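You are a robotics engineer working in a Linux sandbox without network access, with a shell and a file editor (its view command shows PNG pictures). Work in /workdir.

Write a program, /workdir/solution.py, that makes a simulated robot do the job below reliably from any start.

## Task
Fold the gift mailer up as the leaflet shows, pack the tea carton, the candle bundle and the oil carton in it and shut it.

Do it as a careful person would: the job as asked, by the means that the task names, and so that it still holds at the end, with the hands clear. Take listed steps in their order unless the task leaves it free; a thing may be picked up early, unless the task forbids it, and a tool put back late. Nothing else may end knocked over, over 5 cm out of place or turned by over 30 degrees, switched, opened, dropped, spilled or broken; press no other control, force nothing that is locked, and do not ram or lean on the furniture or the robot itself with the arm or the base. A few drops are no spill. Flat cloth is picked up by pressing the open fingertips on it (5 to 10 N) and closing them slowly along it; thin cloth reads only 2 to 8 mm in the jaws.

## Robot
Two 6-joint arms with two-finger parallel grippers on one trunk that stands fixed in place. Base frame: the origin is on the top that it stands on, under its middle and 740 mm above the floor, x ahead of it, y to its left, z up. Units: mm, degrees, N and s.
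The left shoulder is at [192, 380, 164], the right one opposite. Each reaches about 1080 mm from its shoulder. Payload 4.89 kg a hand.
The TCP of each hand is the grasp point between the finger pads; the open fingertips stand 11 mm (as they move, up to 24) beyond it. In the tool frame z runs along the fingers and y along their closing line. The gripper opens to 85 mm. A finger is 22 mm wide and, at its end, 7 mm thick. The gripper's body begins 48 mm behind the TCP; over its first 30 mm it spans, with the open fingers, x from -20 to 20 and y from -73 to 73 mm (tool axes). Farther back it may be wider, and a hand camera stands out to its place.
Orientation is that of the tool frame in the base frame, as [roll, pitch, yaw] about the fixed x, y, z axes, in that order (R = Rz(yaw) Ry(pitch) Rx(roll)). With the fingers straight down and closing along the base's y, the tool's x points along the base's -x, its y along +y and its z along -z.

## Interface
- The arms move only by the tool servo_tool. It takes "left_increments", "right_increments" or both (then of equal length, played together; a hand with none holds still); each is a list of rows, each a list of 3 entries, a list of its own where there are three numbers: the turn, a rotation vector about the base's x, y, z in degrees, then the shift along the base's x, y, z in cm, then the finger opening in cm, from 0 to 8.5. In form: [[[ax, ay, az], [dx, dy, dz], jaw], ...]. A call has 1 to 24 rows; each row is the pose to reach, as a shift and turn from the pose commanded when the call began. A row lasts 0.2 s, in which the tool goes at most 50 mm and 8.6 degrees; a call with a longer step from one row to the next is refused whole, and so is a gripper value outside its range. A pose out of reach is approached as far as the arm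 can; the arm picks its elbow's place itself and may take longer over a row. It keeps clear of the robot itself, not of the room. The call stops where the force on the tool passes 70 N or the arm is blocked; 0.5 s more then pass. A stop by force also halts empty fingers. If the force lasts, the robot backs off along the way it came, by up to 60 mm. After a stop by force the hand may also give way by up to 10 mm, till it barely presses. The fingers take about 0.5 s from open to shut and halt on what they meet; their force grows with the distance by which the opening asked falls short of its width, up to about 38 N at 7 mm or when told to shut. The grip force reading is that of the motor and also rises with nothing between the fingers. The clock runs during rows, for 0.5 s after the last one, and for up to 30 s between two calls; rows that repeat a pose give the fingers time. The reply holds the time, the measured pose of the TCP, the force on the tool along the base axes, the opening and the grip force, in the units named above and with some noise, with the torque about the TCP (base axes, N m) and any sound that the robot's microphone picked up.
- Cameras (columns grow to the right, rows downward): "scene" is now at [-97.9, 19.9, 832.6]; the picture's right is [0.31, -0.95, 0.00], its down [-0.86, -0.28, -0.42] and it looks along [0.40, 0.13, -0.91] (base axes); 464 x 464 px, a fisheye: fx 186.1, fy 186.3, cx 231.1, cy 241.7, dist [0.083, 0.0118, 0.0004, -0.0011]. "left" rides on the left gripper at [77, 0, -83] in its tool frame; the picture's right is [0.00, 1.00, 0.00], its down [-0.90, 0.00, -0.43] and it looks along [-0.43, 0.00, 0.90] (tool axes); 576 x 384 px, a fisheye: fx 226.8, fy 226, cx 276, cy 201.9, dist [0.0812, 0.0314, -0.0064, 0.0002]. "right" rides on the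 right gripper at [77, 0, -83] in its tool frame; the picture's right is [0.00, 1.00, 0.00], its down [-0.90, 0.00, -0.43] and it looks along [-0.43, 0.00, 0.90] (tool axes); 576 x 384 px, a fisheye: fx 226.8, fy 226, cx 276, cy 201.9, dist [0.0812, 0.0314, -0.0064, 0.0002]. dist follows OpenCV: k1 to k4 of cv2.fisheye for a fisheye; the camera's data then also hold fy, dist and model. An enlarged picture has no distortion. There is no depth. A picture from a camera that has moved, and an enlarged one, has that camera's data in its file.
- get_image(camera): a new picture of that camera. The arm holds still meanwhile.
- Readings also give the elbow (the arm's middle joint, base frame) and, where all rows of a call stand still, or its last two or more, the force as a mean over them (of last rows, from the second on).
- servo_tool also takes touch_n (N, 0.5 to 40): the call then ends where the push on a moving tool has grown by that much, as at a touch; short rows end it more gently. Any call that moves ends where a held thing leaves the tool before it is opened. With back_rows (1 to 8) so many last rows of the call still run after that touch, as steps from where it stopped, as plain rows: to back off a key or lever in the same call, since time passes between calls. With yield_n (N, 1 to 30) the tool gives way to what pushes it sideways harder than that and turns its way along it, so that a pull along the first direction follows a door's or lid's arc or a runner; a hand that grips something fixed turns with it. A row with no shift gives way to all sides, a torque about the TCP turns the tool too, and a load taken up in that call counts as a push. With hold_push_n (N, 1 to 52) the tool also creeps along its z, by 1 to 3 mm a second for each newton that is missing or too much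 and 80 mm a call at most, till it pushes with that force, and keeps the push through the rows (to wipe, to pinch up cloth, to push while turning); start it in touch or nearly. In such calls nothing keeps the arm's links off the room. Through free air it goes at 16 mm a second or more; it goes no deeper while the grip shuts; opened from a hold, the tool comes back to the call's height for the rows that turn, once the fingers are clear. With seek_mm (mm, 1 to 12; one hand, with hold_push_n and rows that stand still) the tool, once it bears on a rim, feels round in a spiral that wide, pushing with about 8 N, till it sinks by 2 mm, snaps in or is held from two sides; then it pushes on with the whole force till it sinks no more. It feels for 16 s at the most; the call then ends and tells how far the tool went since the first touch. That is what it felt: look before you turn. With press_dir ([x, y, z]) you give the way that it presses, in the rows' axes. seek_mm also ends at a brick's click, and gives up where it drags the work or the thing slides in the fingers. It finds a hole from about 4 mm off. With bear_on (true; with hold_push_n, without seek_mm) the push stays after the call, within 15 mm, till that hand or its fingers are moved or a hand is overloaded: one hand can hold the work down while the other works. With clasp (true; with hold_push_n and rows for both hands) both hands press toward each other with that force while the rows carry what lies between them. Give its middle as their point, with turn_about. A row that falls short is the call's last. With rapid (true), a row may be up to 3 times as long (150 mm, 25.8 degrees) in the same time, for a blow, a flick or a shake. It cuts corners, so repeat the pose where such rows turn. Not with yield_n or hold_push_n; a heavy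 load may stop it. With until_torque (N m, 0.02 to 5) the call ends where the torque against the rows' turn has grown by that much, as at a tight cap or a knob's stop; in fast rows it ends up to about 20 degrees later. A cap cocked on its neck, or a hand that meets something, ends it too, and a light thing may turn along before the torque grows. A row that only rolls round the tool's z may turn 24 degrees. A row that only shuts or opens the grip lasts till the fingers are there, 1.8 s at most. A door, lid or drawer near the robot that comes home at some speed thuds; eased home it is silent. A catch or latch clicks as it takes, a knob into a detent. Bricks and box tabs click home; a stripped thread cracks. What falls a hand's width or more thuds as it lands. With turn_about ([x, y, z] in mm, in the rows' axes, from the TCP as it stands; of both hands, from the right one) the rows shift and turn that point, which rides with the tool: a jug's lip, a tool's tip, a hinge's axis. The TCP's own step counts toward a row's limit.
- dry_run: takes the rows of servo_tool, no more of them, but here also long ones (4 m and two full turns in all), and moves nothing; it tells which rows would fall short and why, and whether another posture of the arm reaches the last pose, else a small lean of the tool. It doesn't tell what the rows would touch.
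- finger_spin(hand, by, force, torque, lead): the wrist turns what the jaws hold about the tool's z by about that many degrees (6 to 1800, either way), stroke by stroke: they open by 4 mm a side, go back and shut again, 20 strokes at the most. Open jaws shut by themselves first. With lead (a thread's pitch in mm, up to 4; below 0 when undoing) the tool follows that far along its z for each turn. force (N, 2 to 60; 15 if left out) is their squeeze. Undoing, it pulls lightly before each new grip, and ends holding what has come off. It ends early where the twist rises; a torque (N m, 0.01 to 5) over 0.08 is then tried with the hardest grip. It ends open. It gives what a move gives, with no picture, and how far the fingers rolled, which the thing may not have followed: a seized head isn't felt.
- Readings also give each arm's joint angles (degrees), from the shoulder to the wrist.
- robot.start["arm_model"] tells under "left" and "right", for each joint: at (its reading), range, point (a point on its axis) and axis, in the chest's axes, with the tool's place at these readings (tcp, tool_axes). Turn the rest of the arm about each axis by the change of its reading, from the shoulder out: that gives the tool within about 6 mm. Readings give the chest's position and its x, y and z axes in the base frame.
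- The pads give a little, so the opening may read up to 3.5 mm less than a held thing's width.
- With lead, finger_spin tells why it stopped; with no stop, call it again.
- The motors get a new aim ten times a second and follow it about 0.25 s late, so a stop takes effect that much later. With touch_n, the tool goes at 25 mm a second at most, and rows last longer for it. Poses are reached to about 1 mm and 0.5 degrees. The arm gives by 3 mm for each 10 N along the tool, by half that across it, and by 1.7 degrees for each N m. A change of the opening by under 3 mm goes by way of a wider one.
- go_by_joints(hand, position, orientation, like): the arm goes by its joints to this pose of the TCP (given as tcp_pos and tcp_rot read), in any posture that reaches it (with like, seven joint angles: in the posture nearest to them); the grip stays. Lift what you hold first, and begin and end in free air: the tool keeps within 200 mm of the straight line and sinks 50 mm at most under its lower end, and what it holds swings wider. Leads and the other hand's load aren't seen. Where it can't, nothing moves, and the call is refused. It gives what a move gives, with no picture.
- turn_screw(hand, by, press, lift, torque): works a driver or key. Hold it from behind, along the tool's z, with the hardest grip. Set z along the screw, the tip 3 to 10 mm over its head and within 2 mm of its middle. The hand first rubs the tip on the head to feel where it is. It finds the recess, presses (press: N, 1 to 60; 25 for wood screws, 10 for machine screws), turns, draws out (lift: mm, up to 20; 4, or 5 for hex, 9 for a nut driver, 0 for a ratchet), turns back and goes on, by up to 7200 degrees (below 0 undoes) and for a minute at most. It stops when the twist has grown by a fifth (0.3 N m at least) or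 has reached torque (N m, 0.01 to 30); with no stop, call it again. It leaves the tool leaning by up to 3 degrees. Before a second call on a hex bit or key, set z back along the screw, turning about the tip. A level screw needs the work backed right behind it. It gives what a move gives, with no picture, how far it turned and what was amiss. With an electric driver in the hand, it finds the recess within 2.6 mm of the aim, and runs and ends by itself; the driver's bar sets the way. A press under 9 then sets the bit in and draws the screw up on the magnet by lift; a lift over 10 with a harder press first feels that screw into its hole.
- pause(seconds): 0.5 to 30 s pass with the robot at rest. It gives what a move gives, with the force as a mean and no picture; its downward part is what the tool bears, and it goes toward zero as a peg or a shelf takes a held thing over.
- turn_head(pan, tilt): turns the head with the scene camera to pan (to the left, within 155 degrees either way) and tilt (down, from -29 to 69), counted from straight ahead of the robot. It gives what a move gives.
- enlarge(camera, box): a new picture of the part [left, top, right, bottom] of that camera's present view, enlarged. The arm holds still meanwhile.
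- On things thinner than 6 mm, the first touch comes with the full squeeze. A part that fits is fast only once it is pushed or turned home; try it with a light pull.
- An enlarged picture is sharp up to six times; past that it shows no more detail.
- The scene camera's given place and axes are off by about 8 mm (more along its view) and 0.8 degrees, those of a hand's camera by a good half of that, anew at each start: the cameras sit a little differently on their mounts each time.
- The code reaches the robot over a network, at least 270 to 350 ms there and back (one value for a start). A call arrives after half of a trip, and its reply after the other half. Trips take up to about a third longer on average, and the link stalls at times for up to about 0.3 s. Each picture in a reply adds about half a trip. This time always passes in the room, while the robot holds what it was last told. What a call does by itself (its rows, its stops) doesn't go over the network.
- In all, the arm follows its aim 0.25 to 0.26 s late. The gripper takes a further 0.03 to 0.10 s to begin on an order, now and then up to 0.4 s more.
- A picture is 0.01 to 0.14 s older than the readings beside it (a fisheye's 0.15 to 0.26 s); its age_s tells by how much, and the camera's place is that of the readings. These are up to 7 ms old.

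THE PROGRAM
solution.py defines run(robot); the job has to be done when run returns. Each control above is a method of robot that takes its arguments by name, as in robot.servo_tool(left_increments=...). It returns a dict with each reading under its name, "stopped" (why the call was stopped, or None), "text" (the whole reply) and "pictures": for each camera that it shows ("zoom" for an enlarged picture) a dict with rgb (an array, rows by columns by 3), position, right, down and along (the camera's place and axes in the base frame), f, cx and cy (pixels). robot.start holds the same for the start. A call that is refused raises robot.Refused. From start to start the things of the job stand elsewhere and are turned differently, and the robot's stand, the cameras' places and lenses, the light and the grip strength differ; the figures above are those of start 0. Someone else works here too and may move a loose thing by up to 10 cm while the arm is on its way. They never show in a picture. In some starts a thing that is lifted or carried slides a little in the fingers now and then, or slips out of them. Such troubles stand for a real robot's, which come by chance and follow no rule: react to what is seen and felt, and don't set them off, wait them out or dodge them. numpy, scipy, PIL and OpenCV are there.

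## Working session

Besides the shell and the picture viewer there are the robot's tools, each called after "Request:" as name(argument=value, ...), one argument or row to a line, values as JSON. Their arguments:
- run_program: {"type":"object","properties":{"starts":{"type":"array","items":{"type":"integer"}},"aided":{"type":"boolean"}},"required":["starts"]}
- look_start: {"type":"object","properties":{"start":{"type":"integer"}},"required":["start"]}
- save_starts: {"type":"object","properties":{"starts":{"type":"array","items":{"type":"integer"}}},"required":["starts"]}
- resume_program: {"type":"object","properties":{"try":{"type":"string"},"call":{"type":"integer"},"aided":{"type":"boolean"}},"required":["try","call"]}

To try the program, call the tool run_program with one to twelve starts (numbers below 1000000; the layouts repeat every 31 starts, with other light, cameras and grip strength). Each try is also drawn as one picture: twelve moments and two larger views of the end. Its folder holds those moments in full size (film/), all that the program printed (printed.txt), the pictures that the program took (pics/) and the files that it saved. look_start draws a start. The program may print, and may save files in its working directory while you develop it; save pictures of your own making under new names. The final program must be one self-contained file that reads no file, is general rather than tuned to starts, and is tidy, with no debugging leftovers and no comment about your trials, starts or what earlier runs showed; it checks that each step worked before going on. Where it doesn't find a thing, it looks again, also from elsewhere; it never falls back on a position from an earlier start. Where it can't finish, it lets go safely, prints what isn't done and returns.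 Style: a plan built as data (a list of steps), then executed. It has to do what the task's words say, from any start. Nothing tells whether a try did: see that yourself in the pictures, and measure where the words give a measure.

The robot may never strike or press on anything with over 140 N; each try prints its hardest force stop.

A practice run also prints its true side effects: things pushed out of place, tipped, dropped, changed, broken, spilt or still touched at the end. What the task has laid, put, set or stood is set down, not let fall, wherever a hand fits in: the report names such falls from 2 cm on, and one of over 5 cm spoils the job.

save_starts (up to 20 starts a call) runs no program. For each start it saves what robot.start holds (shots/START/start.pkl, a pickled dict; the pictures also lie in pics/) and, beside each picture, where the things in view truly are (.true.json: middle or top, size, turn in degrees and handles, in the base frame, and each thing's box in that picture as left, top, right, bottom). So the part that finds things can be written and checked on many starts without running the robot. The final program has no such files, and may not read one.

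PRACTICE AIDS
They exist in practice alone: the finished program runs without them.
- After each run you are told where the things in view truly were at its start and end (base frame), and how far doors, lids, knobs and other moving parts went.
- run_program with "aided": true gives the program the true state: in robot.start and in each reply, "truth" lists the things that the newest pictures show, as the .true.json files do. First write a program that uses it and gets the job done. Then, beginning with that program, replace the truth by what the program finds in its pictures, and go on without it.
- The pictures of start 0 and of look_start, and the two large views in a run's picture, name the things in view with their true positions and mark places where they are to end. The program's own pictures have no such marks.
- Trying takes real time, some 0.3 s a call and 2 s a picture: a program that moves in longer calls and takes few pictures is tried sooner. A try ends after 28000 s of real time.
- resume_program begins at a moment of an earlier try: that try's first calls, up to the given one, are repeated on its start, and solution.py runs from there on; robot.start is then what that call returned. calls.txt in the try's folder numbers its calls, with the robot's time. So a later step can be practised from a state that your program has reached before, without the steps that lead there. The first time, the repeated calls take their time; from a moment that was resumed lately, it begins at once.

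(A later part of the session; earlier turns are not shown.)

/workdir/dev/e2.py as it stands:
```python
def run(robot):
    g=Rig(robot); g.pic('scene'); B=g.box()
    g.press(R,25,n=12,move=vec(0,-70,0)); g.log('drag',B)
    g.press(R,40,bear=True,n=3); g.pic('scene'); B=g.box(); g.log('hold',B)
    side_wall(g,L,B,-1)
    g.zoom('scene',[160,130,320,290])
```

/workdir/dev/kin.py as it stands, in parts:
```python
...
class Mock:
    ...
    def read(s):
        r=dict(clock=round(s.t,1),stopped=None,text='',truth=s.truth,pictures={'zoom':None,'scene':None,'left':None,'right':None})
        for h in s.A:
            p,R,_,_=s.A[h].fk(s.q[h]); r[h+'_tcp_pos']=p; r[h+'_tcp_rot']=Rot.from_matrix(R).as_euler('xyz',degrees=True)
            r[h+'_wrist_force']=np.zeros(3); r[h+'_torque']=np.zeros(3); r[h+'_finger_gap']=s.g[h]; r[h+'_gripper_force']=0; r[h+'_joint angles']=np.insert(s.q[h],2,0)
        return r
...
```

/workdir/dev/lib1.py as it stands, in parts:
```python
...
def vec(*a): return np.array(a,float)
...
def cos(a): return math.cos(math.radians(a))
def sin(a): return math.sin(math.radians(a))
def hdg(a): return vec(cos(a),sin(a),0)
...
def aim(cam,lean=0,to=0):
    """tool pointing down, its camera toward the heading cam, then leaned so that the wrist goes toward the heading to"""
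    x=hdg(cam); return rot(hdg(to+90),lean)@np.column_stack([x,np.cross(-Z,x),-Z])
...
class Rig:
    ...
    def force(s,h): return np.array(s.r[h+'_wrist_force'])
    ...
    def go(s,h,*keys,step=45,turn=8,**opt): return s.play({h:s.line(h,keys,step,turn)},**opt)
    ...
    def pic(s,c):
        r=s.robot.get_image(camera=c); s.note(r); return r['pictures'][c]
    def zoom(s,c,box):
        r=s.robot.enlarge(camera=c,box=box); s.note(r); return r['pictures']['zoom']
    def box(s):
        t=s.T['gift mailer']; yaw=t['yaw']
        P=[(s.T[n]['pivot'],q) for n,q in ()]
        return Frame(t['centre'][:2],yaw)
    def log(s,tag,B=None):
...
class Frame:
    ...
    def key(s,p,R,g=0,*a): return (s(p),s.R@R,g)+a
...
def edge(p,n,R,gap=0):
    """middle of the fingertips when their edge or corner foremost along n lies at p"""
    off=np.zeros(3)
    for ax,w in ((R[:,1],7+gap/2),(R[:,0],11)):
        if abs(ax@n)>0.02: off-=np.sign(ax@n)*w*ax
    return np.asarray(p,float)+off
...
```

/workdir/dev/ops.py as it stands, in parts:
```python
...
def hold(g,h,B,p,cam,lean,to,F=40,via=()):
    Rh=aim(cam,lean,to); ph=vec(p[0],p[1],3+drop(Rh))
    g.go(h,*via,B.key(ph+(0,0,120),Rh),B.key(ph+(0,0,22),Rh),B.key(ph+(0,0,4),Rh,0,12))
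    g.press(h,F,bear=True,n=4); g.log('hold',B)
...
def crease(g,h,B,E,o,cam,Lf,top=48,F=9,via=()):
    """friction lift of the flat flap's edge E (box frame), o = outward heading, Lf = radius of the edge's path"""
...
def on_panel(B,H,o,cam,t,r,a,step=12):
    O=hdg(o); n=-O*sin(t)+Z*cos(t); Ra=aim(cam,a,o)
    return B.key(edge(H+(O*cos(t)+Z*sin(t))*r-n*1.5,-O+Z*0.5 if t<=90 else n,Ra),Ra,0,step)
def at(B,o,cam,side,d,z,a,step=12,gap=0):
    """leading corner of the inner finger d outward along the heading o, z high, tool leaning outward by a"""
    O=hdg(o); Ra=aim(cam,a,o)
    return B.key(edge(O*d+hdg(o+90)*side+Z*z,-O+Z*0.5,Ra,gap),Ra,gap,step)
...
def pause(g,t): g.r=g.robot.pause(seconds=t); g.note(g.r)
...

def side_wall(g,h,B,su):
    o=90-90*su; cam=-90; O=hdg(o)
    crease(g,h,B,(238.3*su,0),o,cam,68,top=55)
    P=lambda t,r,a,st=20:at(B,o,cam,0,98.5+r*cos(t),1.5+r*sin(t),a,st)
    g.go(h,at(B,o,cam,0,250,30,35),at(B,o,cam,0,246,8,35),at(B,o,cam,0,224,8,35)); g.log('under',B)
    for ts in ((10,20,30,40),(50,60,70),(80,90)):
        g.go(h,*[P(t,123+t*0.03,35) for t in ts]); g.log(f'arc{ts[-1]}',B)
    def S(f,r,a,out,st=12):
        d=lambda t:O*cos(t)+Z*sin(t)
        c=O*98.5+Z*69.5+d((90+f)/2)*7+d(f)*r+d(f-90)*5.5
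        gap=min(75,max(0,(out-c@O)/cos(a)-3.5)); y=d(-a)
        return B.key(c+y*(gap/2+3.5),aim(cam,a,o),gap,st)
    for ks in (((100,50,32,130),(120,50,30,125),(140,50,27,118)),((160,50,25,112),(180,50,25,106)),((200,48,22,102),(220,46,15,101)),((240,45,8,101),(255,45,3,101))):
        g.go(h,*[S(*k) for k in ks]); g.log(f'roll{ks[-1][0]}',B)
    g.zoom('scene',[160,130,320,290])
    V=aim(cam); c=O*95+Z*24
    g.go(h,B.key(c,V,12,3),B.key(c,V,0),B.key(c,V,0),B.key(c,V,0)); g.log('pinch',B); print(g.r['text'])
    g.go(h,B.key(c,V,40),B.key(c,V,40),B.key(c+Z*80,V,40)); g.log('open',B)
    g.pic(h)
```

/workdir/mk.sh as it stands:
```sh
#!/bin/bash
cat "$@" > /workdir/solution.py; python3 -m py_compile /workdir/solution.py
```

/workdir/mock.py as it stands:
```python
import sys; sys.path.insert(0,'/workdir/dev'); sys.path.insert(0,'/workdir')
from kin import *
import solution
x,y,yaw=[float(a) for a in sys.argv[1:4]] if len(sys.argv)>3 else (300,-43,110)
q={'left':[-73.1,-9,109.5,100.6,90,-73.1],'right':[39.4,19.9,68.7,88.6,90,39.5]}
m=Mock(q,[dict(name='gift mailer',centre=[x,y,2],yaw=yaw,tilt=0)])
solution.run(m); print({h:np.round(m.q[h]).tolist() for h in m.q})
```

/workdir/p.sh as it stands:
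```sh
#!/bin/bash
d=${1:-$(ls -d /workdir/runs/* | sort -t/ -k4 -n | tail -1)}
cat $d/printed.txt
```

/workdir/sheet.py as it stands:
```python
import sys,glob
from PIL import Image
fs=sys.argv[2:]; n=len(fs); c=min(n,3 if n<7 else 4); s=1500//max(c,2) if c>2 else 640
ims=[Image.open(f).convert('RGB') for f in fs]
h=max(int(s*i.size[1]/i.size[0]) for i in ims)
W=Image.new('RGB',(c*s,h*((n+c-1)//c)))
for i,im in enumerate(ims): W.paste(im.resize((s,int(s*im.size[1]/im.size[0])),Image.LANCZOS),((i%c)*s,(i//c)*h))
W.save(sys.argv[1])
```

```bash
cd /workdir; ./p.sh | head -16 | cut -c1-260
```

```text
STOP stopped in row 11 (right hand): the force on the tool passed its limit at 70 N (the readings are from after the stop); the commanded pose is now the m
[2] drag t=263.2 L:-163.8,-9.9,101.0 F(-0.4,0.1,0.0) g0 R:77.9,-1.5,6.3 F(-0.3,0.8,3.4) g0 | 310,-48,2 y-90 t0 BW=69 FW=74 LBE=78 LFE=90 RBE=77 RFE=92
[4] hold t=264.8 L:-190.9,-11.0,101.1 F(-0.6,0.1,-0.3) g0 R:50.8,-2.8,5.8 F(2.7,-7.5,36.3) g0 | 310,-48,2 y-90 t0 BW=69 FW=74 LBE=78 LFE=90 RBE=77 RFE=92
[7] table t=272.7 L:-249.9,-0.1,0.0 F(-0.1,-1.0,3.5) g0 R:50.8,-2.5,5.8 F(2.5,-8.6,40.4) g0 | 310,-48,2 y-90 t0 BW=69 FW=74 LBE=78 RBE=77 RFE=92
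[8] edge t=274.4 L:-244.8,-0.2,-0.1 F(-8.9,-0.2,5.5) g0 R:50.8,-2.4,5.8 F(2.8,-7.9,39.1) g0 | 310,-48,2 y-90 t0 BW=69 FW=74 LBE=78 RBE=77 RFE=92
[9] lifted t=279.6 L:-215.3,-0.2,56.5 F(-4.3,-0.7,2.5) g0 R:51.0,-1.9,5.8 F(2.4,-7.3,38.7) g0 | 310,-48,2 y-90 t0 BW=69 FW=74 LBE=78 LFE=90 LIW=42 LWT=14 RBE=77 RFE=92
[10] let go t=281.3 L:-269.2,-0.1,33.8 F(-0.1,-0.6,0.0) g0 R:51.0,-1.9,5.8 F(3.5,-6.9,40.3) g0 | 311,-48,2 y-90 t0 BW=69 FW=74 LFE=90 LIW=16 LWT=-1 RBE=77 RFE=92
SHORT left hand out of reach, approached as far as the arm can row 6 (row 6: the arm would meet the robot's body; short by 6.0 mm and 0.0 degrees)
[11] under t=283.4 L:-254.4,-0.6,20.5 F(1.1,0.4,0.4) g0 R:51.0,-1.8,5.8 F(3.7,-8.2,40.1) g0 | 311,-48,2 y-90 t0 BW=69 FW=74 LFE=90 LIW=16 LWT=-1 RBE=77 RFE=92
[12] arc40 t=285.7 L:-224.2,-0.6,95.0 F(0.1,0.7,0.4) g0 R:50.9,-1.7,5.8 F(3.2,-6.8,40.6) g0 | 311,-48,2 y-90 t0 BW=69 FW=74 LFE=90 LIW=16 LWT=-1 RBE=77 RFE=92
[13] arc70 t=287.8 L:-146.5,-0.0,114.3 F(0.3,-0.6,-0.3) g0 R:50.9,-1.7,5.8 F(2.2,-5.3,39.3) g0 | 311,-48,2 y-90 t0 BW=69 FW=74 LBE=78 LFE=90 LIW=16 LWT=-1 RBE=77 RFE=92
[14] arc90 t=289.4 L:-103.7,-0.1,124.3 F(0.2,0.6,1.0) g0 R:50.9,-1.6,5.8 F(3.0,-7.3,38.9) g0 | 311,-48,2 y-90 t0 BW=69 FW=74 LBE=78 LFE=90 LLWG=-1 RBE=77 RFE=92
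[15] roll140 t=291.5 L:-92.6,0.4,96.5 F(-0.5,0.1,0.2) g61 R:50.9,-1.6,5.8 F(2.4,-6.6,39.6) g0 | 311,-48,2 y-90 t0 BW=69 FW=74 LBE=78 LFE=90 LLWG=-1 LWT=-1 RBE=77 RFE=92
[16] roll180 t=293.2 L:-76.6,-0.2,63.1 F(0.5,-0.9,0.5) g66 R:50.9,-1.5,5.8 F(2.9,-6.6,38.3) g0 | 311,-48,2 y-90 t0 BW=69 FW=74 LBE=78 LFE=90 LIW=16 LWT=-1 RBE=77 RFE=92
[17] roll220 t=294.7 L:-78.9,0.7,40.8 F(-0.6,0.7,-0.6) g46 R:50.8,-1.5,5.8 F(2.8,-6.8,37.9) g0 | 311,-48,2 y-90 t0 BW=69 FW=74 LBE=78 LFE=90 LIW=16 LWT=-1 RBE=77 RFE=92
[18] roll255 t=295.9 L:-88.1,-0.2,28.7 F(-0.0,-1.0,-0.3) g23 R:50.8,-1.4,5.8 F(1.7,-5.8,38.9) g0 | 311,-48,2 y-90 t0 BW=69 FW=74 LBE=78 LFE=90 LIW=16 LWT=-1 RBE=77 RFE=92
```

```bash
cd /workdir; python3 - <<'E'
s=open('dev/ops.py').read()
s=s.replace("""    P=lambda t,r,a,st=20:at(B,o,cam,0,98.5+r*cos(t),1.5+r*sin(t),a,st)
    g.go(h,at(B,o,cam,0,250,30,35),at(B,o,cam,0,246,8,35),at(B,o,cam,0,224,8,35)); g.log('under',B)
""","""    def Q(d,z,a,skew,st=20):
        Ra=aim(cam+skew*su,a,o+skew*su); return B.key(edge(O*d+Z*z,-O+Z*0.5,Ra),Ra,0,st)
    P=lambda t,r,a:Q(98.5+r*cos(t),1.5+r*sin(t),a,28*min(1,(90-t)/50))
    g.go(h,Q(250,35,40,28),Q(244,12,40,28,10),Q(224,13,40,28,8)); g.log('under',B)
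""")
s=s.replace("P(t,123+t*0.03,35)","P(t,123+t*0.03,40-t*0.08)")
open('dev/ops.py','w').write(s)
open('dev/e2.py','w').write('''def run(robot):
    g=Rig(robot); g.pic('scene'); B=g.box()
    side_wall(g,L,B,-1)
    g.zoom('scene',[160,130,320,290])
''')
E
./mk.sh dev/lib1.py dev/ops.py dev/e2.py;  python3 mock.py 309 -21 -90 | grep '!!'
```

```text
(no output)
```

Request:
resume_program(
  try="031_start0",
  call=88,
  aided=true,
)

```text
start 0: the program ran to its end; ended at 298 s after 20 calls; force stops 1, the hardest at 70 N; side effects: gift is still touched; gift left side is still touched; gift left inner is still touched; picture: runs/033_start0/film.png
truly, at the start (base frame, mm): gift mailer middle [206.0, 221.0, 2.0], turned 106.0 degrees; tea carton middle [333.0, 618.0, 18.0], turned -91.0 degrees; gift mailer inside top [202.0, 220.0, 3.0], turned 106.0 degrees; candle bundle middle [173.0, 625.0, 18.0], turned -96.0 degrees; oil carton middle [253.0, 622.0, 20.0], turned -91.0 degrees; order board middle [248.0, 622.0, 4.0], turned -93.0 degrees; gift mailer left front ear middle [330.0, 128.0, 2.0], turned to -0.0 degrees (shut 90.0, open 0.0); gift mailer left inner wall middle [262.0, 22.0, 2.0], turned to 0.0 degrees (shut 90.0, open 0.0); gift mailer left wall top middle [252.0, 57.0, 2.0], turned to 0.0 degrees (shut 90.0, open 0.0); gift mailer left outer wall middle [242.0, 93.0, 2.0], turned to 0.0 degrees (shut 90.0, open 0.0); gift mailer front wall middle [297.0, 247.0, 2.0], turned to 0.0 degrees (shut 90.0, open 0.0)
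truly, at the end (base frame, mm): gift mailer middle [311.0, -12.0, 2.0], turned -91.0 degrees; tea carton middle [333.0, 618.0, 18.0], turned -91.0 degrees; gift mailer inside top [315.0, -12.0, 3.0], turned -91.0 degrees; oil carton middle [253.0, 622.0, 20.0], turned -91.0 degrees; gift mailer left wall top middle [312.0, 80.0, 73.0], turned to 7.8 degrees (shut 90.0, open 0.0); gift mailer left inner wall middle [312.0, 49.0, 61.0], turned to 104.1 degrees (shut 90.0, open 0.0); gift mailer left outer wall middle [312.0, 83.0, 36.0], turned to 94.1 degrees (shut 90.0, open 0.0); gift mailer left front ear middle [267.0, 76.0, 40.0], turned to 104.8 degrees (shut 90.0, open 0.0); gift mailer left back ear middle [358.0, 75.0, 41.0], turned to 103.7 degrees (shut 90.0, open 0.0); gift mailer right front ear middle [266.0, -106.0, 40.0], turned to 91.7 degrees (shut 90.0, open 0.0); gift mailer right back ear middle [355.0, -114.0, 41.0], turned to 77.1 degrees (shut 90.0, open 0.0); gift mailer front wall middle [240.0, -11.0, 34.0], turned to 74.2 degrees (shut 90.0, open 0.0); gift mailer back wall middle [382.0, -13.0, 34.0], turned to 73.0 degrees (shut 90.0, open 0.0); gift mailer right outer wall middle [309.0, -145.0, 2.0], turned to 0.3 degrees (shut 90.0, open 0.0); gift mailer right wall top middle [308.0, -182.0, 2.0], turned to -0.3 degrees (shut 90.0, open 0.0); gift mailer left lid wing middle [444.0, 98.0, 101.0], turned to -1.0 degrees (shut 90.0, open 0.0)
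truly, parts that move: gift mailer left front ear turns from 90 (shut) to 0 (open) degrees: -0 at the start, -0 to 105.5 on the way, 104.8 at the end; gift mailer left inner wall turns from 90 (shut) to 0 (open) degrees: 0 at the start, 0 to 111.6 on the way, 104.1 at the end; gift mailer left wall top turns from 90 (shut) to 0 (open) degrees: 0 at the start, -1.4 to 20.4 on the way, 7.8 at the end; gift mailer left outer wall turns from 90 (shut) to 0 (open) degrees: 0 at the start, 0 to 94.3 on the way, 94.1 at the end; gift mailer front wall turns from 90 (shut) to 0 (open) degrees: 0 at the start, 0 to 74.3 on the way, 74.2 at the end; gift mailer right front ear turns from 90 (shut) to 0 (open) degrees: 92 at the start, 91.7 to 92 on the way, 91.7 at the end; gift mailer right back ear turns from 90 (shut) to 0 (open) degrees: 77.4 at the start, 77.1 to 77.4 on the way, 77.1 at the end; gift mailer back wall turns from 90 (shut) to 0 (open) degrees: 70.3 at the start, 70.1 to 73 on the way, 73 at the end
0 LIW=35 LOW=19 LWT=10 RBE=77 RFE=92
[10] arc70 t=284.1 L:-149.3,-9.6,114.9 F(-0.1,0.3,0.5) g0 R:29.8,-1.2,5.5 F(10.3,-2.3,40.0) g0 | 309,-22,2 y-90 t0 BW=70 FW=74 LBE=79 LFE=90 LIW=34 LOW=49 LWT=10 RBE=77 RFE=92
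[11] arc90 t=285.8 L:-103.7,-0.5,124.8 F(-0.2,-0.2,0.2) g0 R:29.7,-1.2,5.6 F(8.0,-1.3,38.6) g0 | 309,-22,2 y-90 t0 BW=70 FW=74 LBE=82 LFE=90 LIW=31 LOW=72 LWT=8 RBE=77 RFE=92
[12] roll140 t=287.9 L:-91.9,-0.3,96.9 F(-1.1,0.8,1.7) g62 R:29.7,-1.2,5.6 F(9.3,-1.7,39.4) g0 | 309,-22,2 y-90 t0 BW=70 FW=74 LBE=91 LFE=91 LIW=35 LOW=90 LWT=10 RBE=77 RFE=92
[13] roll180 t=289.5 L:-77.4,-0.0,62.8 F(-0.7,-1.8,2.5) g66 R:29.6,-1.2,5.6 F(9.7,-2.3,40.1) g0 | 309,-22,2 y-90 t0 BW=70 FW=74 LBE=96 LFE=98 LIW=72 LOW=92 LWT=14 RBE=77 RFE=92
[14] roll220 t=291.1 L:-77.5,1.2,43.9 F(1.5,-3.1,13.0) g47 R:29.6,-1.1,5.5 F(8.3,-1.2,39.2) g0 | 309,-22,2 y-90 t0 BW=70 FW=74 LBE=92 LFE=93 LIW=110 LOW=91 LWT=12 RBE=77 RFE=92
[15] roll255 t=292.4 L:-78.7,1.3,44.6 F(25.4,-8.1,37.4) g41 R:29.3,-1.1,5.6 F(6.7,-0.6,37.1) g0 | 309,-21,2 y-90 t0 BW=70 FW=74 LBE=90 LFE=90 LIW=112 LOW=90 LWT=16 RBE=77 RFE=92
[17] pinch t=294.9 L:-81.7,2.0,43.8 F(31.8,-6.5,42.2) g40 R:27.2,-0.6,5.7 F(1.2,-0.2,38.9) g0 | 310,-19,2 y-90 t0 BW=71 FW=74 LBE=89 LFE=90 LIW=111 LOW=90 LWT=20 RBE=77 RFE=92
clock: 294.9
left_tcp_pos: [310.9, 62.3, 66.0]
left_tcp_rot: [-175.9, 0.4, 179.6]
left_wrist_force: [-6.5, -31.8, 42.2]
left_mean force: [-6.21, -31.59, 43.19]
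left_torque: [-1.39, 0.41, -0.29]
left_finger_gap: 39.9
left_gripper_force: 38.3
left_joint angles: [35.3, 4.3, 0.0, 132.4, 139.4, 86.9, 35.0]
left_elbow: [77.9, 397.7, 585.0]
right_tcp_pos: [308.5, -55.7, 28.4]
right_tcp_rot: [-179.4, 18.3, -87.7]
right_wrist_force: [-0.2, -1.2, 38.9]
right_mean force: [-0.57, -1.47, 38.02]
right_still pressing with: 40
right_torque: [-0.17, -0.04, -0.03]
right_finger_gap: 0.0
right_gripper_force: 27.7
right_joint angles: [28.6, 8.8, 0.0, 141.7, 159.4, 73.9, -62.3]
right_elbow: [111.7, -380.0, 582.8]
left joints allow a turn about the tool's z of: [210.0, -140.0]
chest position: [-0.1, -0.1, 164.0]
chest axes: [[1.0, 0.0, 0.0008], [0.0, 1.0, 0.0], [-0.0008, 0.0, 1.0]]
head pan, tilt: [5.1, 62.1]
STOP stopped in row 5 (right hand): the force on the tool passed its limit at 70 N (the readings are from after the stop); the commanded pose is now the me
[18] open t=296.7 L:-92.3,1.4,64.1 F(0.9,-1.3,15.6) g40 R:26.9,-1.2,6.6 F(0.3,0.6,0.4) g0 | 311,-12,1 y-91 t0 BW=72 FW=74 LBE=91 LFE=89 LIW=100 LOW=87 LWT=10 RBE=77 RFE=92
```

```bash
cd /workdir; ./p.sh | grep -v '^[a-z]' | cut -c1-260
```

```text
[4] table t=267.5 L:-250.1,-0.2,-0.1 F(0.1,0.7,3.9) g0 R:29.3,-1.2,5.5 F(9.2,-2.4,40.3) g0 | 309,-21,2 y-90 t0 BW=70 FW=74 LBE=79 LFE=90 RBE=77 RFE=92
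[5] edge t=269.2 L:-244.5,-0.8,0.1 F(-9.1,0.4,2.7) g0 R:29.3,-1.2,5.6 F(8.1,-1.1,39.6) g0 | 309,-21,2 y-90 t0 BW=70 FW=74 LBE=79 LFE=90 RBE=77 RFE=92
[6] lifted t=274.5 L:-215.4,-0.7,56.3 F(-3.8,-1.6,3.2) g0 R:29.3,-1.2,5.5 F(8.8,-2.0,40.6) g0 | 309,-21,2 y-90 t0 BW=70 FW=74 LBE=79 LFE=90 LIW=42 LWT=14 RBE=77 RFE=92
[7] let go t=276.2 L:-268.7,-0.7,34.5 F(0.2,0.4,0.0) g0 R:29.3,-1.2,5.6 F(8.9,-1.2,38.8) g0 | 309,-21,2 y-90 t0 BW=70 FW=74 LBE=79 LFE=90 LIW=16 LWT=-1 RBE=77 RFE=92
[8] under t=279.7 L:-241.2,-6.4,10.5 F(-28.8,-2.6,9.0) g0 R:29.8,-1.2,5.6 F(8.4,-1.6,38.6) g0 | 309,-22,2 y-90 t0 BW=70 FW=74 LBE=79 LFE=90 LIW=19 RBE=77 RFE=92
[9] arc40 t=282.0 L:-203.0,-8.0,77.0 F(-1.3,-0.2,0.7) g0 R:29.9,-1.2,5.5 F(10.5,-2.0,40.6) g0 | 309,-22,2 y-90 t0 BW=70 FW=74 LBE=79 LFE=90 LIW=35 LOW=19 LWT=10 RBE=77 RFE=92
[10] arc70 t=284.1 L:-149.3,-9.6,114.9 F(-0.1,0.3,0.5) g0 R:29.8,-1.2,5.5 F(10.3,-2.3,40.0) g0 | 309,-22,2 y-90 t0 BW=70 FW=74 LBE=79 LFE=90 LIW=34 LOW=49 LWT=10 RBE=77 RFE=92
[11] arc90 t=285.8 L:-103.7,-0.5,124.8 F(-0.2,-0.2,0.2) g0 R:29.7,-1.2,5.6 F(8.0,-1.3,38.6) g0 | 309,-22,2 y-90 t0 BW=70 FW=74 LBE=82 LFE=90 LIW=31 LOW=72 LWT=8 RBE=77 RFE=92
[12] roll140 t=287.9 L:-91.9,-0.3,96.9 F(-1.1,0.8,1.7) g62 R:29.7,-1.2,5.6 F(9.3,-1.7,39.4) g0 | 309,-22,2 y-90 t0 BW=70 FW=74 LBE=91 LFE=91 LIW=35 LOW=90 LWT=10 RBE=77 RFE=92
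[13] roll180 t=289.5 L:-77.4,-0.0,62.8 F(-0.7,-1.8,2.5) g66 R:29.6,-1.2,5.6 F(9.7,-2.3,40.1) g0 | 309,-22,2 y-90 t0 BW=70 FW=74 LBE=96 LFE=98 LIW=72 LOW=92 LWT=14 RBE=77 RFE=92
[14] roll220 t=291.1 L:-77.5,1.2,43.9 F(1.5,-3.1,13.0) g47 R:29.6,-1.1,5.5 F(8.3,-1.2,39.2) g0 | 309,-22,2 y-90 t0 BW=70 FW=74 LBE=92 LFE=93 LIW=110 LOW=91 LWT=12 RBE=77 RFE=92
[15] roll255 t=292.4 L:-78.7,1.3,44.6 F(25.4,-8.1,37.4) g41 R:29.3,-1.1,5.6 F(6.7,-0.6,37.1) g0 | 309,-21,2 y-90 t0 BW=70 FW=74 LBE=90 LFE=90 LIW=112 LOW=90 LWT=16 RBE=77 RFE=92
[17] pinch t=294.9 L:-81.7,2.0,43.8 F(31.8,-6.5,42.2) g40 R:27.2,-0.6,5.7 F(1.2,-0.2,38.9) g0 | 310,-19,2 y-90 t0 BW=71 FW=74 LBE=89 LFE=90 LIW=111 LOW=90 LWT=20 RBE=77 RFE=92
STOP stopped in row 5 (right hand): the force on the tool passed its limit at 70 N (the readings are from after the stop); the commanded pose is now the me
[18] open t=296.7 L:-92.3,1.4,64.1 F(0.9,-1.3,15.6) g40 R:26.9,-1.2,6.6 F(0.3,0.6,0.4) g0 | 311,-12,1 y-91 t0 BW=72 FW=74 LBE=91 LFE=89 LIW=100 LOW=87 LWT=10 RBE=77 RFE=92
```

```bash
cd /workdir; python3 - <<'E'
s=open('dev/ops.py').read()
s=s[:s.index('def side_wall')]
s+='''def side_up(g,h,B,su):
    o=90-90*su; cam=-90; O=hdg(o)
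    crease(g,h,B,(238.3*su,0),o,cam,68,top=66)
    def Q(d,z,a,skew,st=20):
        Ra=aim(cam+skew*su,a,o+skew*su); return B.key(edge(O*d+Z*z,-O+Z*0.5,Ra),Ra,0,st)
    P=lambda t,r,a=40,st=20:Q(98.5+r*cos(t),1.5+r*sin(t),a,28*np.clip((90-t)/50,0,1),st)
    g.go(h,Q(250,40,40,28),Q(244,13,40,28,15),Q(216,13,40,28,12)); g.log('under',B)
    for ts in ((15,25,35,45),(55,65,75,85,95,105)):
        g.go(h,*[P(t,117+t*0.03) for t in ts]); g.log(f'arc{ts[-1]}',B)
    g.go(h,*[P(t,120,40,40) for t in (90,75,60,45)],Q(200,50,50,28,30),Q(185,18,50,28,30)); g.log('out',B)
    g.go(h,Q(150,22,50,25),Q(125,36,50,12,15),Q(110,48,45,0,15),Q(99,58,40,0,15)); g.log('wall up',B)
def side_roll(g,h,B,su):
    o=90-90*su; cam=-90; O=hdg(o)
    def S(f,r,a,out,st=8):
        d=lambda t:O*cos(t)+Z*sin(t)
        c=O*97+Z*69.5+d(min(180,f-15))*7+d(f)*r+d(f-90)*5.5
        gap=min(75,max(0,(out-c@O)/cos(a)-3.5)); y=d(-a)
        return B.key(c+y*(gap/2+3.5),aim(cam,a,o),gap,st)
    g.go(h,at(B,o,cam,0,98,80,35,8)); g.log('slid',B)
    for ks in (((120,14,32,110),(135,15,30,112)),((150,17,28,112),(165,19,27,110)),((180,21,27,106),(195,24,27,103)),((210,30,24,101),(225,36,16,101)),((240,42,8,101),(255,45,3,101))):
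        g.go(h,*[S(*k) for k in ks]); g.pic(h); g.log(f'roll{ks[-1][0]}',B)
        if np.linalg.norm(g.force(h))>35: return
    V=aim(cam); c=O*95+Z*24
    g.go(h,B.key(c,V,12,3),B.key(c,V,0),B.key(c,V,0),B.key(c,V,0)); g.log('pinch',B)
    g.go(h,B.key(c,V,40),B.key(c,V,40),B.key(c+Z*80,V,40)); g.pic(h); g.log('open',B)
'''
open('dev/ops.py','w').write(s)
open('dev/e2.py','w').write('''def run(robot):
    g=Rig(robot); g.pic('scene'); B=g.box()
    side_up(g,L,B,-1)
    side_roll(g,L,B,-1)
    g.zoom('scene',[160,130,320,290])
''')
E
./mk.sh dev/lib1.py dev/ops.py dev/e2.py;  python3 mock.py 309 -21 -90 | grep '!!'
```

```text
   !! call 16: left elbow 2 {'left': [7.0, -3.0, 154.0, 156.0, 50.0, 9.0]}
```

Request:
resume_program(
  try="031_start0",
  call=88,
  aided=true,
)

```text
start 0: the program ran to its end; ended at 303 s after 23 calls; force stops 0; side effects: gift is still touched; gift left side is still touched; gift left inner is still touched; picture: runs/034_start0/film.png
truly, at the start (base frame, mm): gift mailer middle [206.0, 221.0, 2.0], turned 106.0 degrees; tea carton middle [333.0, 618.0, 18.0], turned -91.0 degrees; gift mailer inside top [202.0, 220.0, 3.0], turned 106.0 degrees; candle bundle middle [173.0, 625.0, 18.0], turned -96.0 degrees; oil carton middle [253.0, 622.0, 20.0], turned -91.0 degrees; order board middle [248.0, 622.0, 4.0], turned -93.0 degrees; gift mailer left front ear middle [330.0, 128.0, 2.0], turned to -0.0 degrees (shut 90.0, open 0.0); gift mailer left inner wall middle [262.0, 22.0, 2.0], turned to 0.0 degrees (shut 90.0, open 0.0); gift mailer left wall top middle [252.0, 57.0, 2.0], turned to 0.0 degrees (shut 90.0, open 0.0); gift mailer left outer wall middle [242.0, 93.0, 2.0], turned to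 0.0 degrees (shut 90.0, open 0.0); gift mailer front wall middle [297.0, 247.0, 2.0], turned to 0.0 degrees (shut 90.0, open 0.0)
truly, at the end (base frame, mm): gift mailer middle [309.0, -20.0, 2.0], turned -90.0 degrees; tea carton middle [333.0, 618.0, 18.0], turned -91.0 degrees; gift mailer inside top [313.0, -20.0, 3.0], turned -90.0 degrees; oil carton middle [253.0, 622.0, 20.0], turned -91.0 degrees; gift mailer left wall top middle [309.0, 78.0, 73.0], turned to 4.4 degrees (shut 90.0, open 0.0); gift mailer left inner wall middle [309.0, 48.0, 61.0], turned to 112.1 degrees (shut 90.0, open 0.0); gift mailer left outer wall middle [309.0, 78.0, 36.0], turned to 90.0 degrees (shut 90.0, open 0.0); gift mailer left back ear middle [357.0, 75.0, 42.0], turned to 89.6 degrees (shut 90.0, open 0.0); gift mailer left front ear middle [262.0, 75.0, 42.0], turned to 90.7 degrees (shut 90.0, open 0.0); gift mailer right front ear middle [262.0, -114.0, 42.0], turned to 91.9 degrees (shut 90.0, open 0.0); gift mailer front wall middle [236.0, -20.0, 33.0], turned to 69.8 degrees (shut 90.0, open 0.0); gift mailer right back ear middle [358.0, -121.0, 42.0], turned to 77.3 degrees (shut 90.0, open 0.0); gift mailer back wall middle [383.0, -20.0, 33.0], turned to 67.6 degrees (shut 90.0, open 0.0); gift mailer right outer wall middle [309.0, -153.0, 2.0], turned to 0.3 degrees (shut 90.0, open 0.0); gift mailer right wall top middle [309.0, -190.0, 2.0], turned to -0.1 degrees (shut 90.0, open 0.0); gift mailer left lid wing middle [449.0, 92.0, 94.0], turned to -1.2 degrees (shut 90.0, open 0.0)
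truly, parts that move: gift mailer left front ear turns from 90 (shut) to 0 (open) degrees: -0 at the start, -0 to 116.6 on the way, 90.7 at the end; gift mailer left inner wall turns from 90 (shut) to 0 (open) degrees: 0 at the start, 0 to 112.1 on the way, 112.1 at the end; gift mailer left wall top turns from 90 (shut) to 0 (open) degrees: 0 at the start, -0.9 to 35.9 on the way, 4.4 at the end; gift mailer left outer wall turns from 90 (shut) to 0 (open) degrees: 0 at the start, 0 to 97.1 on the way, 90 at the end; gift mailer front wall turns from 90 (shut) to 0 (open) degrees: 0 at the start, 0 to 73.6 on the way, 69.8 at the end; gift mailer right front ear turns from 90 (shut) to 0 (open) degrees: 92 at the start, 91.9 to 92 on the way, 91.9 at the end; gift mailer right back ear turns from 90 (shut) to 0 (open) degrees: 77.4 at the start, 77.3 to 77.4 on the way, 77.3 at the end; gift mailer back wall turns from 90 (shut) to 0 (open) degrees: 70.3 at the start, 67.6 to 70.3 on the way, 67.6 at the end
[4] table t=267.5 L:-250.3,-0.6,-0.2 F(-0.3,-1.2,2.2) g0 R:29.3,-1.2,5.5 F(9.1,-1.5,39.3) g0 | 309,-21,2 y-90 t0 BW=70 FW=74 LBE=79 LFE=90 RBE=77 RFE=92
[5] edge t=269.2 L:-244.6,-0.6,-0.1 F(-8.0,-0.1,3.5) g0 R:29.3,-1.2,5.6 F(9.7,-2.2,39.9) g0 | 309,-21,2 y-90 t0 BW=70 FW=74 LBE=79 LFE=90 RBE=77 RFE=92
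[7] lifted t=276.4 L:-203.8,-0.8,63.0 F(-4.3,-1.9,3.7) g0 R:29.3,-1.2,5.6 F(8.2,-1.5,38.8) g0 | 309,-21,2 y-90 t0 BW=70 FW=74 LBE=79 LFE=90 LIW=55 LWT=12 RBE=77 RFE=92
[8] let go t=278.3 L:-271.0,-0.1,32.9 F(0.1,0.4,0.6) g0 R:29.2,-1.2,5.6 F(9.0,-1.3,39.4) g0 | 309,-21,2 y-90 t0 BW=70 FW=74 LBE=79 LFE=90 LIW=24 LWT=-1 RBE=77 RFE=92
[9] under t=281.5 L:-222.6,-8.5,8.0 F(0.3,0.4,1.0) g0 R:29.1,-1.2,5.6 F(8.0,-2.1,39.1) g0 | 309,-21,2 y-90 t0 BW=70 FW=74 LBE=79 LFE=90 LIW=30 LOW=2 LWT=2 RBE=77 RFE=92
[10] arc45 t=283.8 L:-192.9,-7.1,82.3 F(-1.2,-0.1,-0.1) g0 R:29.1,-1.2,5.6 F(7.5,-0.6,39.2) g0 | 309,-21,2 y-90 t0 BW=70 FW=74 LBE=79 LFE=90 LIW=46 LOW=20 LWT=9 RBE=77 RFE=92
[11] arc105 t=287.1 L:-74.0,-0.6,115.2 F(-0.9,-0.7,1.1) g0 R:28.9,-0.8,5.5 F(7.4,-2.0,39.8) g0 | 309,-20,2 y-90 t0 BW=70 FW=74 LBE=85 LFE=90 LIW=48 LOW=78 LWT=10 RBE=77 RFE=92
[12] out t=290.2 L:-195.4,-7.6,14.6 F(-0.5,-0.5,0.0) g0 R:28.8,-0.8,5.5 F(6.8,-0.7,39.9) g0 | 309,-20,2 y-90 t0 BW=70 FW=74 LBE=79 LFE=90 LIW=25 LOW=35 LWT=1 RBE=77 RFE=92
[13] wall up t=292.9 L:-104.0,0.2,53.2 F(-1.5,-1.4,1.2) g0 R:28.7,-0.8,5.6 F(7.1,-2.3,40.5) g0 | 309,-20,2 y-90 t0 BW=70 FW=74 LBE=90 LFE=90 LIW=24 LOW=90 LWT=1 RBE=77 RFE=92
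[14] slid t=294.4 L:-103.7,1.4,75.9 F(-0.9,0.5,0.7) g0 R:28.7,-0.8,5.6 F(7.1,-1.2,39.0) g0 | 309,-20,2 y-90 t0 BW=70 FW=74 LBE=89 LFE=90 LIW=24 LLWG=-1 LOW=90 LWT=1 RBE=77 RFE=92
[16] roll135 t=295.9 L:-101.4,0.4,82.3 F(-1.1,0.1,1.7) g25 R:28.7,-0.8,5.6 F(7.0,-1.4,37.7) g0 | 309,-20,2 y-90 t0 BW=70 FW=74 LBE=92 LFE=92 LIW=34 LOW=91 LWT=5 RBE=77 RFE=92
[18] roll165 t=297.8 L:-94.1,1.1,74.6 F(-1.2,-0.1,5.1) g38 R:28.6,-0.8,5.6 F(7.2,-1.0,39.2) g0 | 309,-20,2 y-90 t0 BW=70 FW=74 LBE=102 LFE=105 LIW=51 LLWG=-1 LOW=94 LWT=13 RBE=77 RFE=92
[20] roll195 t=299.8 L:-86.5,1.6,60.5 F(-2.0,-2.7,9.9) g39 R:28.6,-0.8,5.6 F(7.5,-1.8,40.3) g0 | 309,-20,2 y-90 t0 BW=70 FW=73 LBE=111 LFE=117 LIW=62 LOW=97 LWT=36 RBE=77 RFE=92
[22] roll225 t=302.1 L:-76.9,2.3,58.3 F(14.0,-5.3,41.7) g44 R:28.6,-0.6,5.6 F(4.9,-2.0,39.0) g0 | 309,-20,2 y-90 t0 BW=68 FW=70 LBE=97 LFE=100 LIW=104 LOW=93 LWT=7 RBE=77 RFE=92
```

```bash
cd /workdir; ./p.sh | grep -v '^[a-z]' | cut -c1-260 | head -9
```

```text
[4] table t=267.5 L:-250.3,-0.6,-0.2 F(-0.3,-1.2,2.2) g0 R:29.3,-1.2,5.5 F(9.1,-1.5,39.3) g0 | 309,-21,2 y-90 t0 BW=70 FW=74 LBE=79 LFE=90 RBE=77 RFE=92
[5] edge t=269.2 L:-244.6,-0.6,-0.1 F(-8.0,-0.1,3.5) g0 R:29.3,-1.2,5.6 F(9.7,-2.2,39.9) g0 | 309,-21,2 y-90 t0 BW=70 FW=74 LBE=79 LFE=90 RBE=77 RFE=92
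[7] lifted t=276.4 L:-203.8,-0.8,63.0 F(-4.3,-1.9,3.7) g0 R:29.3,-1.2,5.6 F(8.2,-1.5,38.8) g0 | 309,-21,2 y-90 t0 BW=70 FW=74 LBE=79 LFE=90 LIW=55 LWT=12 RBE=77 RFE=92
[8] let go t=278.3 L:-271.0,-0.1,32.9 F(0.1,0.4,0.6) g0 R:29.2,-1.2,5.6 F(9.0,-1.3,39.4) g0 | 309,-21,2 y-90 t0 BW=70 FW=74 LBE=79 LFE=90 LIW=24 LWT=-1 RBE=77 RFE=92
[9] under t=281.5 L:-222.6,-8.5,8.0 F(0.3,0.4,1.0) g0 R:29.1,-1.2,5.6 F(8.0,-2.1,39.1) g0 | 309,-21,2 y-90 t0 BW=70 FW=74 LBE=79 LFE=90 LIW=30 LOW=2 LWT=2 RBE=77 RFE=92
[10] arc45 t=283.8 L:-192.9,-7.1,82.3 F(-1.2,-0.1,-0.1) g0 R:29.1,-1.2,5.6 F(7.5,-0.6,39.2) g0 | 309,-21,2 y-90 t0 BW=70 FW=74 LBE=79 LFE=90 LIW=46 LOW=20 LWT=9 RBE=77 RFE=92
[11] arc105 t=287.1 L:-74.0,-0.6,115.2 F(-0.9,-0.7,1.1) g0 R:28.9,-0.8,5.5 F(7.4,-2.0,39.8) g0 | 309,-20,2 y-90 t0 BW=70 FW=74 LBE=85 LFE=90 LIW=48 LOW=78 LWT=10 RBE=77 RFE=92
[12] out t=290.2 L:-195.4,-7.6,14.6 F(-0.5,-0.5,0.0) g0 R:28.8,-0.8,5.5 F(6.8,-0.7,39.9) g0 | 309,-20,2 y-90 t0 BW=70 FW=74 LBE=79 LFE=90 LIW=25 LOW=35 LWT=1 RBE=77 RFE=92
[13] wall up t=292.9 L:-104.0,0.2,53.2 F(-1.5,-1.4,1.2) g0 R:28.7,-0.8,5.6 F(7.1,-2.3,40.5) g0 | 309,-20,2 y-90 t0 BW=70 FW=74 LBE=90 LFE=90 LIW=24 LOW=90 LWT=1 RBE=77 RFE=92
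```

```bash
cd /workdir; ls runs/034_start0/pics | tail -12; python3 sheet.py /tmp/s.png $(ls runs/034_start0/pics/*left.png | tail -4) $(ls runs/034_start0/pics/*zoom.png | tail -1); tail -22 runs/034_start0/calls.txt
```

```text
126_scene.json
126_scene.png
143_left.json
143_left.png
145_left.json
145_left.png
147_left.json
147_left.png
149_left.json
149_left.png
150_zoom.json
150_zoom.png
90 264.3 s servo_tool
91 265.4 s servo_tool
92 267.5 s servo_tool
93 269.2 s servo_tool
94 274.9 s servo_tool
95 276.4 s servo_tool
96 278.3 s servo_tool
97 281.5 s servo_tool
98 283.8 s servo_tool
99 287.1 s servo_tool
100 290.2 s servo_tool
101 292.9 s servo_tool
102 294.4 s servo_tool
103 295.9 s servo_tool
104 296.3 s get_image
105 297.8 s servo_tool
106 298.1 s get_image
107 299.8 s servo_tool
108 300.2 s get_image
109 302.1 s servo_tool
110 302.5 s get_image
111 303.0 s enlarge
```

View /tmp/s.png

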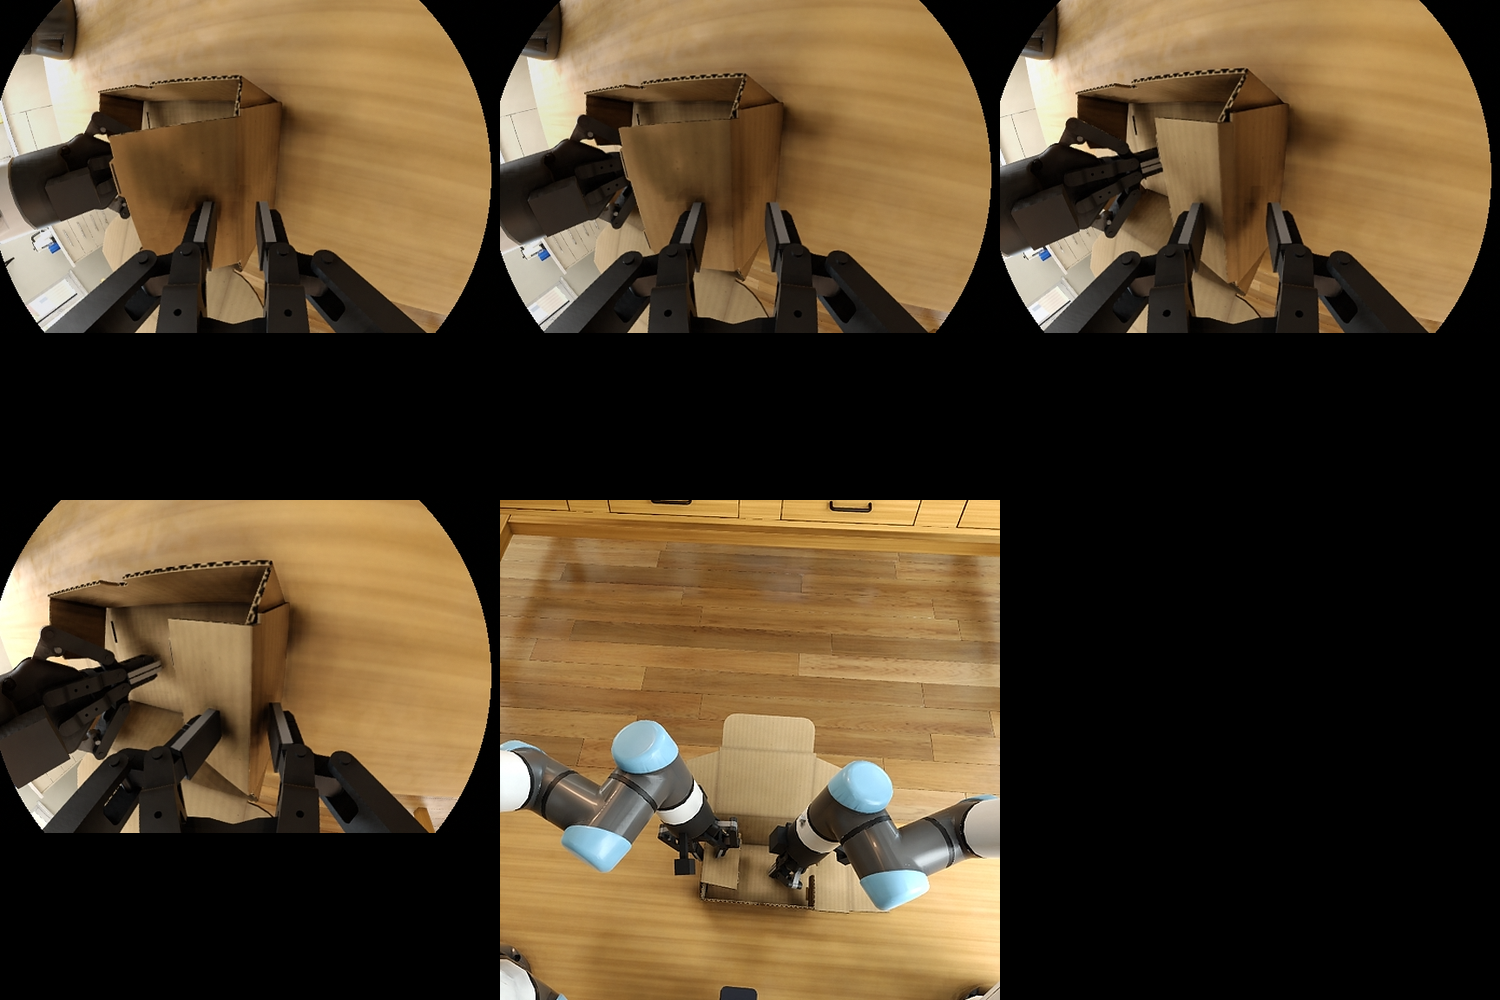

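```bash
cd /workdir; cat > dev/e2.py <<'E'
def run(robot):
    g=Rig(robot); g.pic('scene'); B=g.box()
    hold(g,L,B,(-30,38),150,22,150)
    o=-90; cam=180; u=28; H=vec(u,-61.5,1.5); h=R
    g.go(R,B.key((120,-60,150),aim(cam,10,-45),0),at(B,o,cam,u,95,90,10,40),at(B,o,cam,u,90,50,10))
    for top,dw in ((140,6),(150,6),(160,6),(170,6),(170,25)):
        g.go(h,*[on_panel(B,H,o,cam,a,52,8) for a in (90,110,125)])
        for a in range(130,top+1,10):
            g.go(h,on_panel(B,H,o,cam,a,52,8,5)); g.log(f'at{a}',B)
            if np.linalg.norm(g.force(h))>45: break
        pause(g,dw); g.log('dwell',B)
        g.go(h,*[on_panel(B,H,o,cam,a,52,8) for a in (130,110,90,70)]); g.log('rest',B)
E
./mk.sh dev/lib1.py dev/ops.py dev/e2.py;  python3 mock.py 303 -21 -90 | grep '!!'
```

```text
   !! call 1: L.w2-R.cam 32 {'left': [28.0, 15.0, 128.0, 143.0, 68.0, -93.0]}
```

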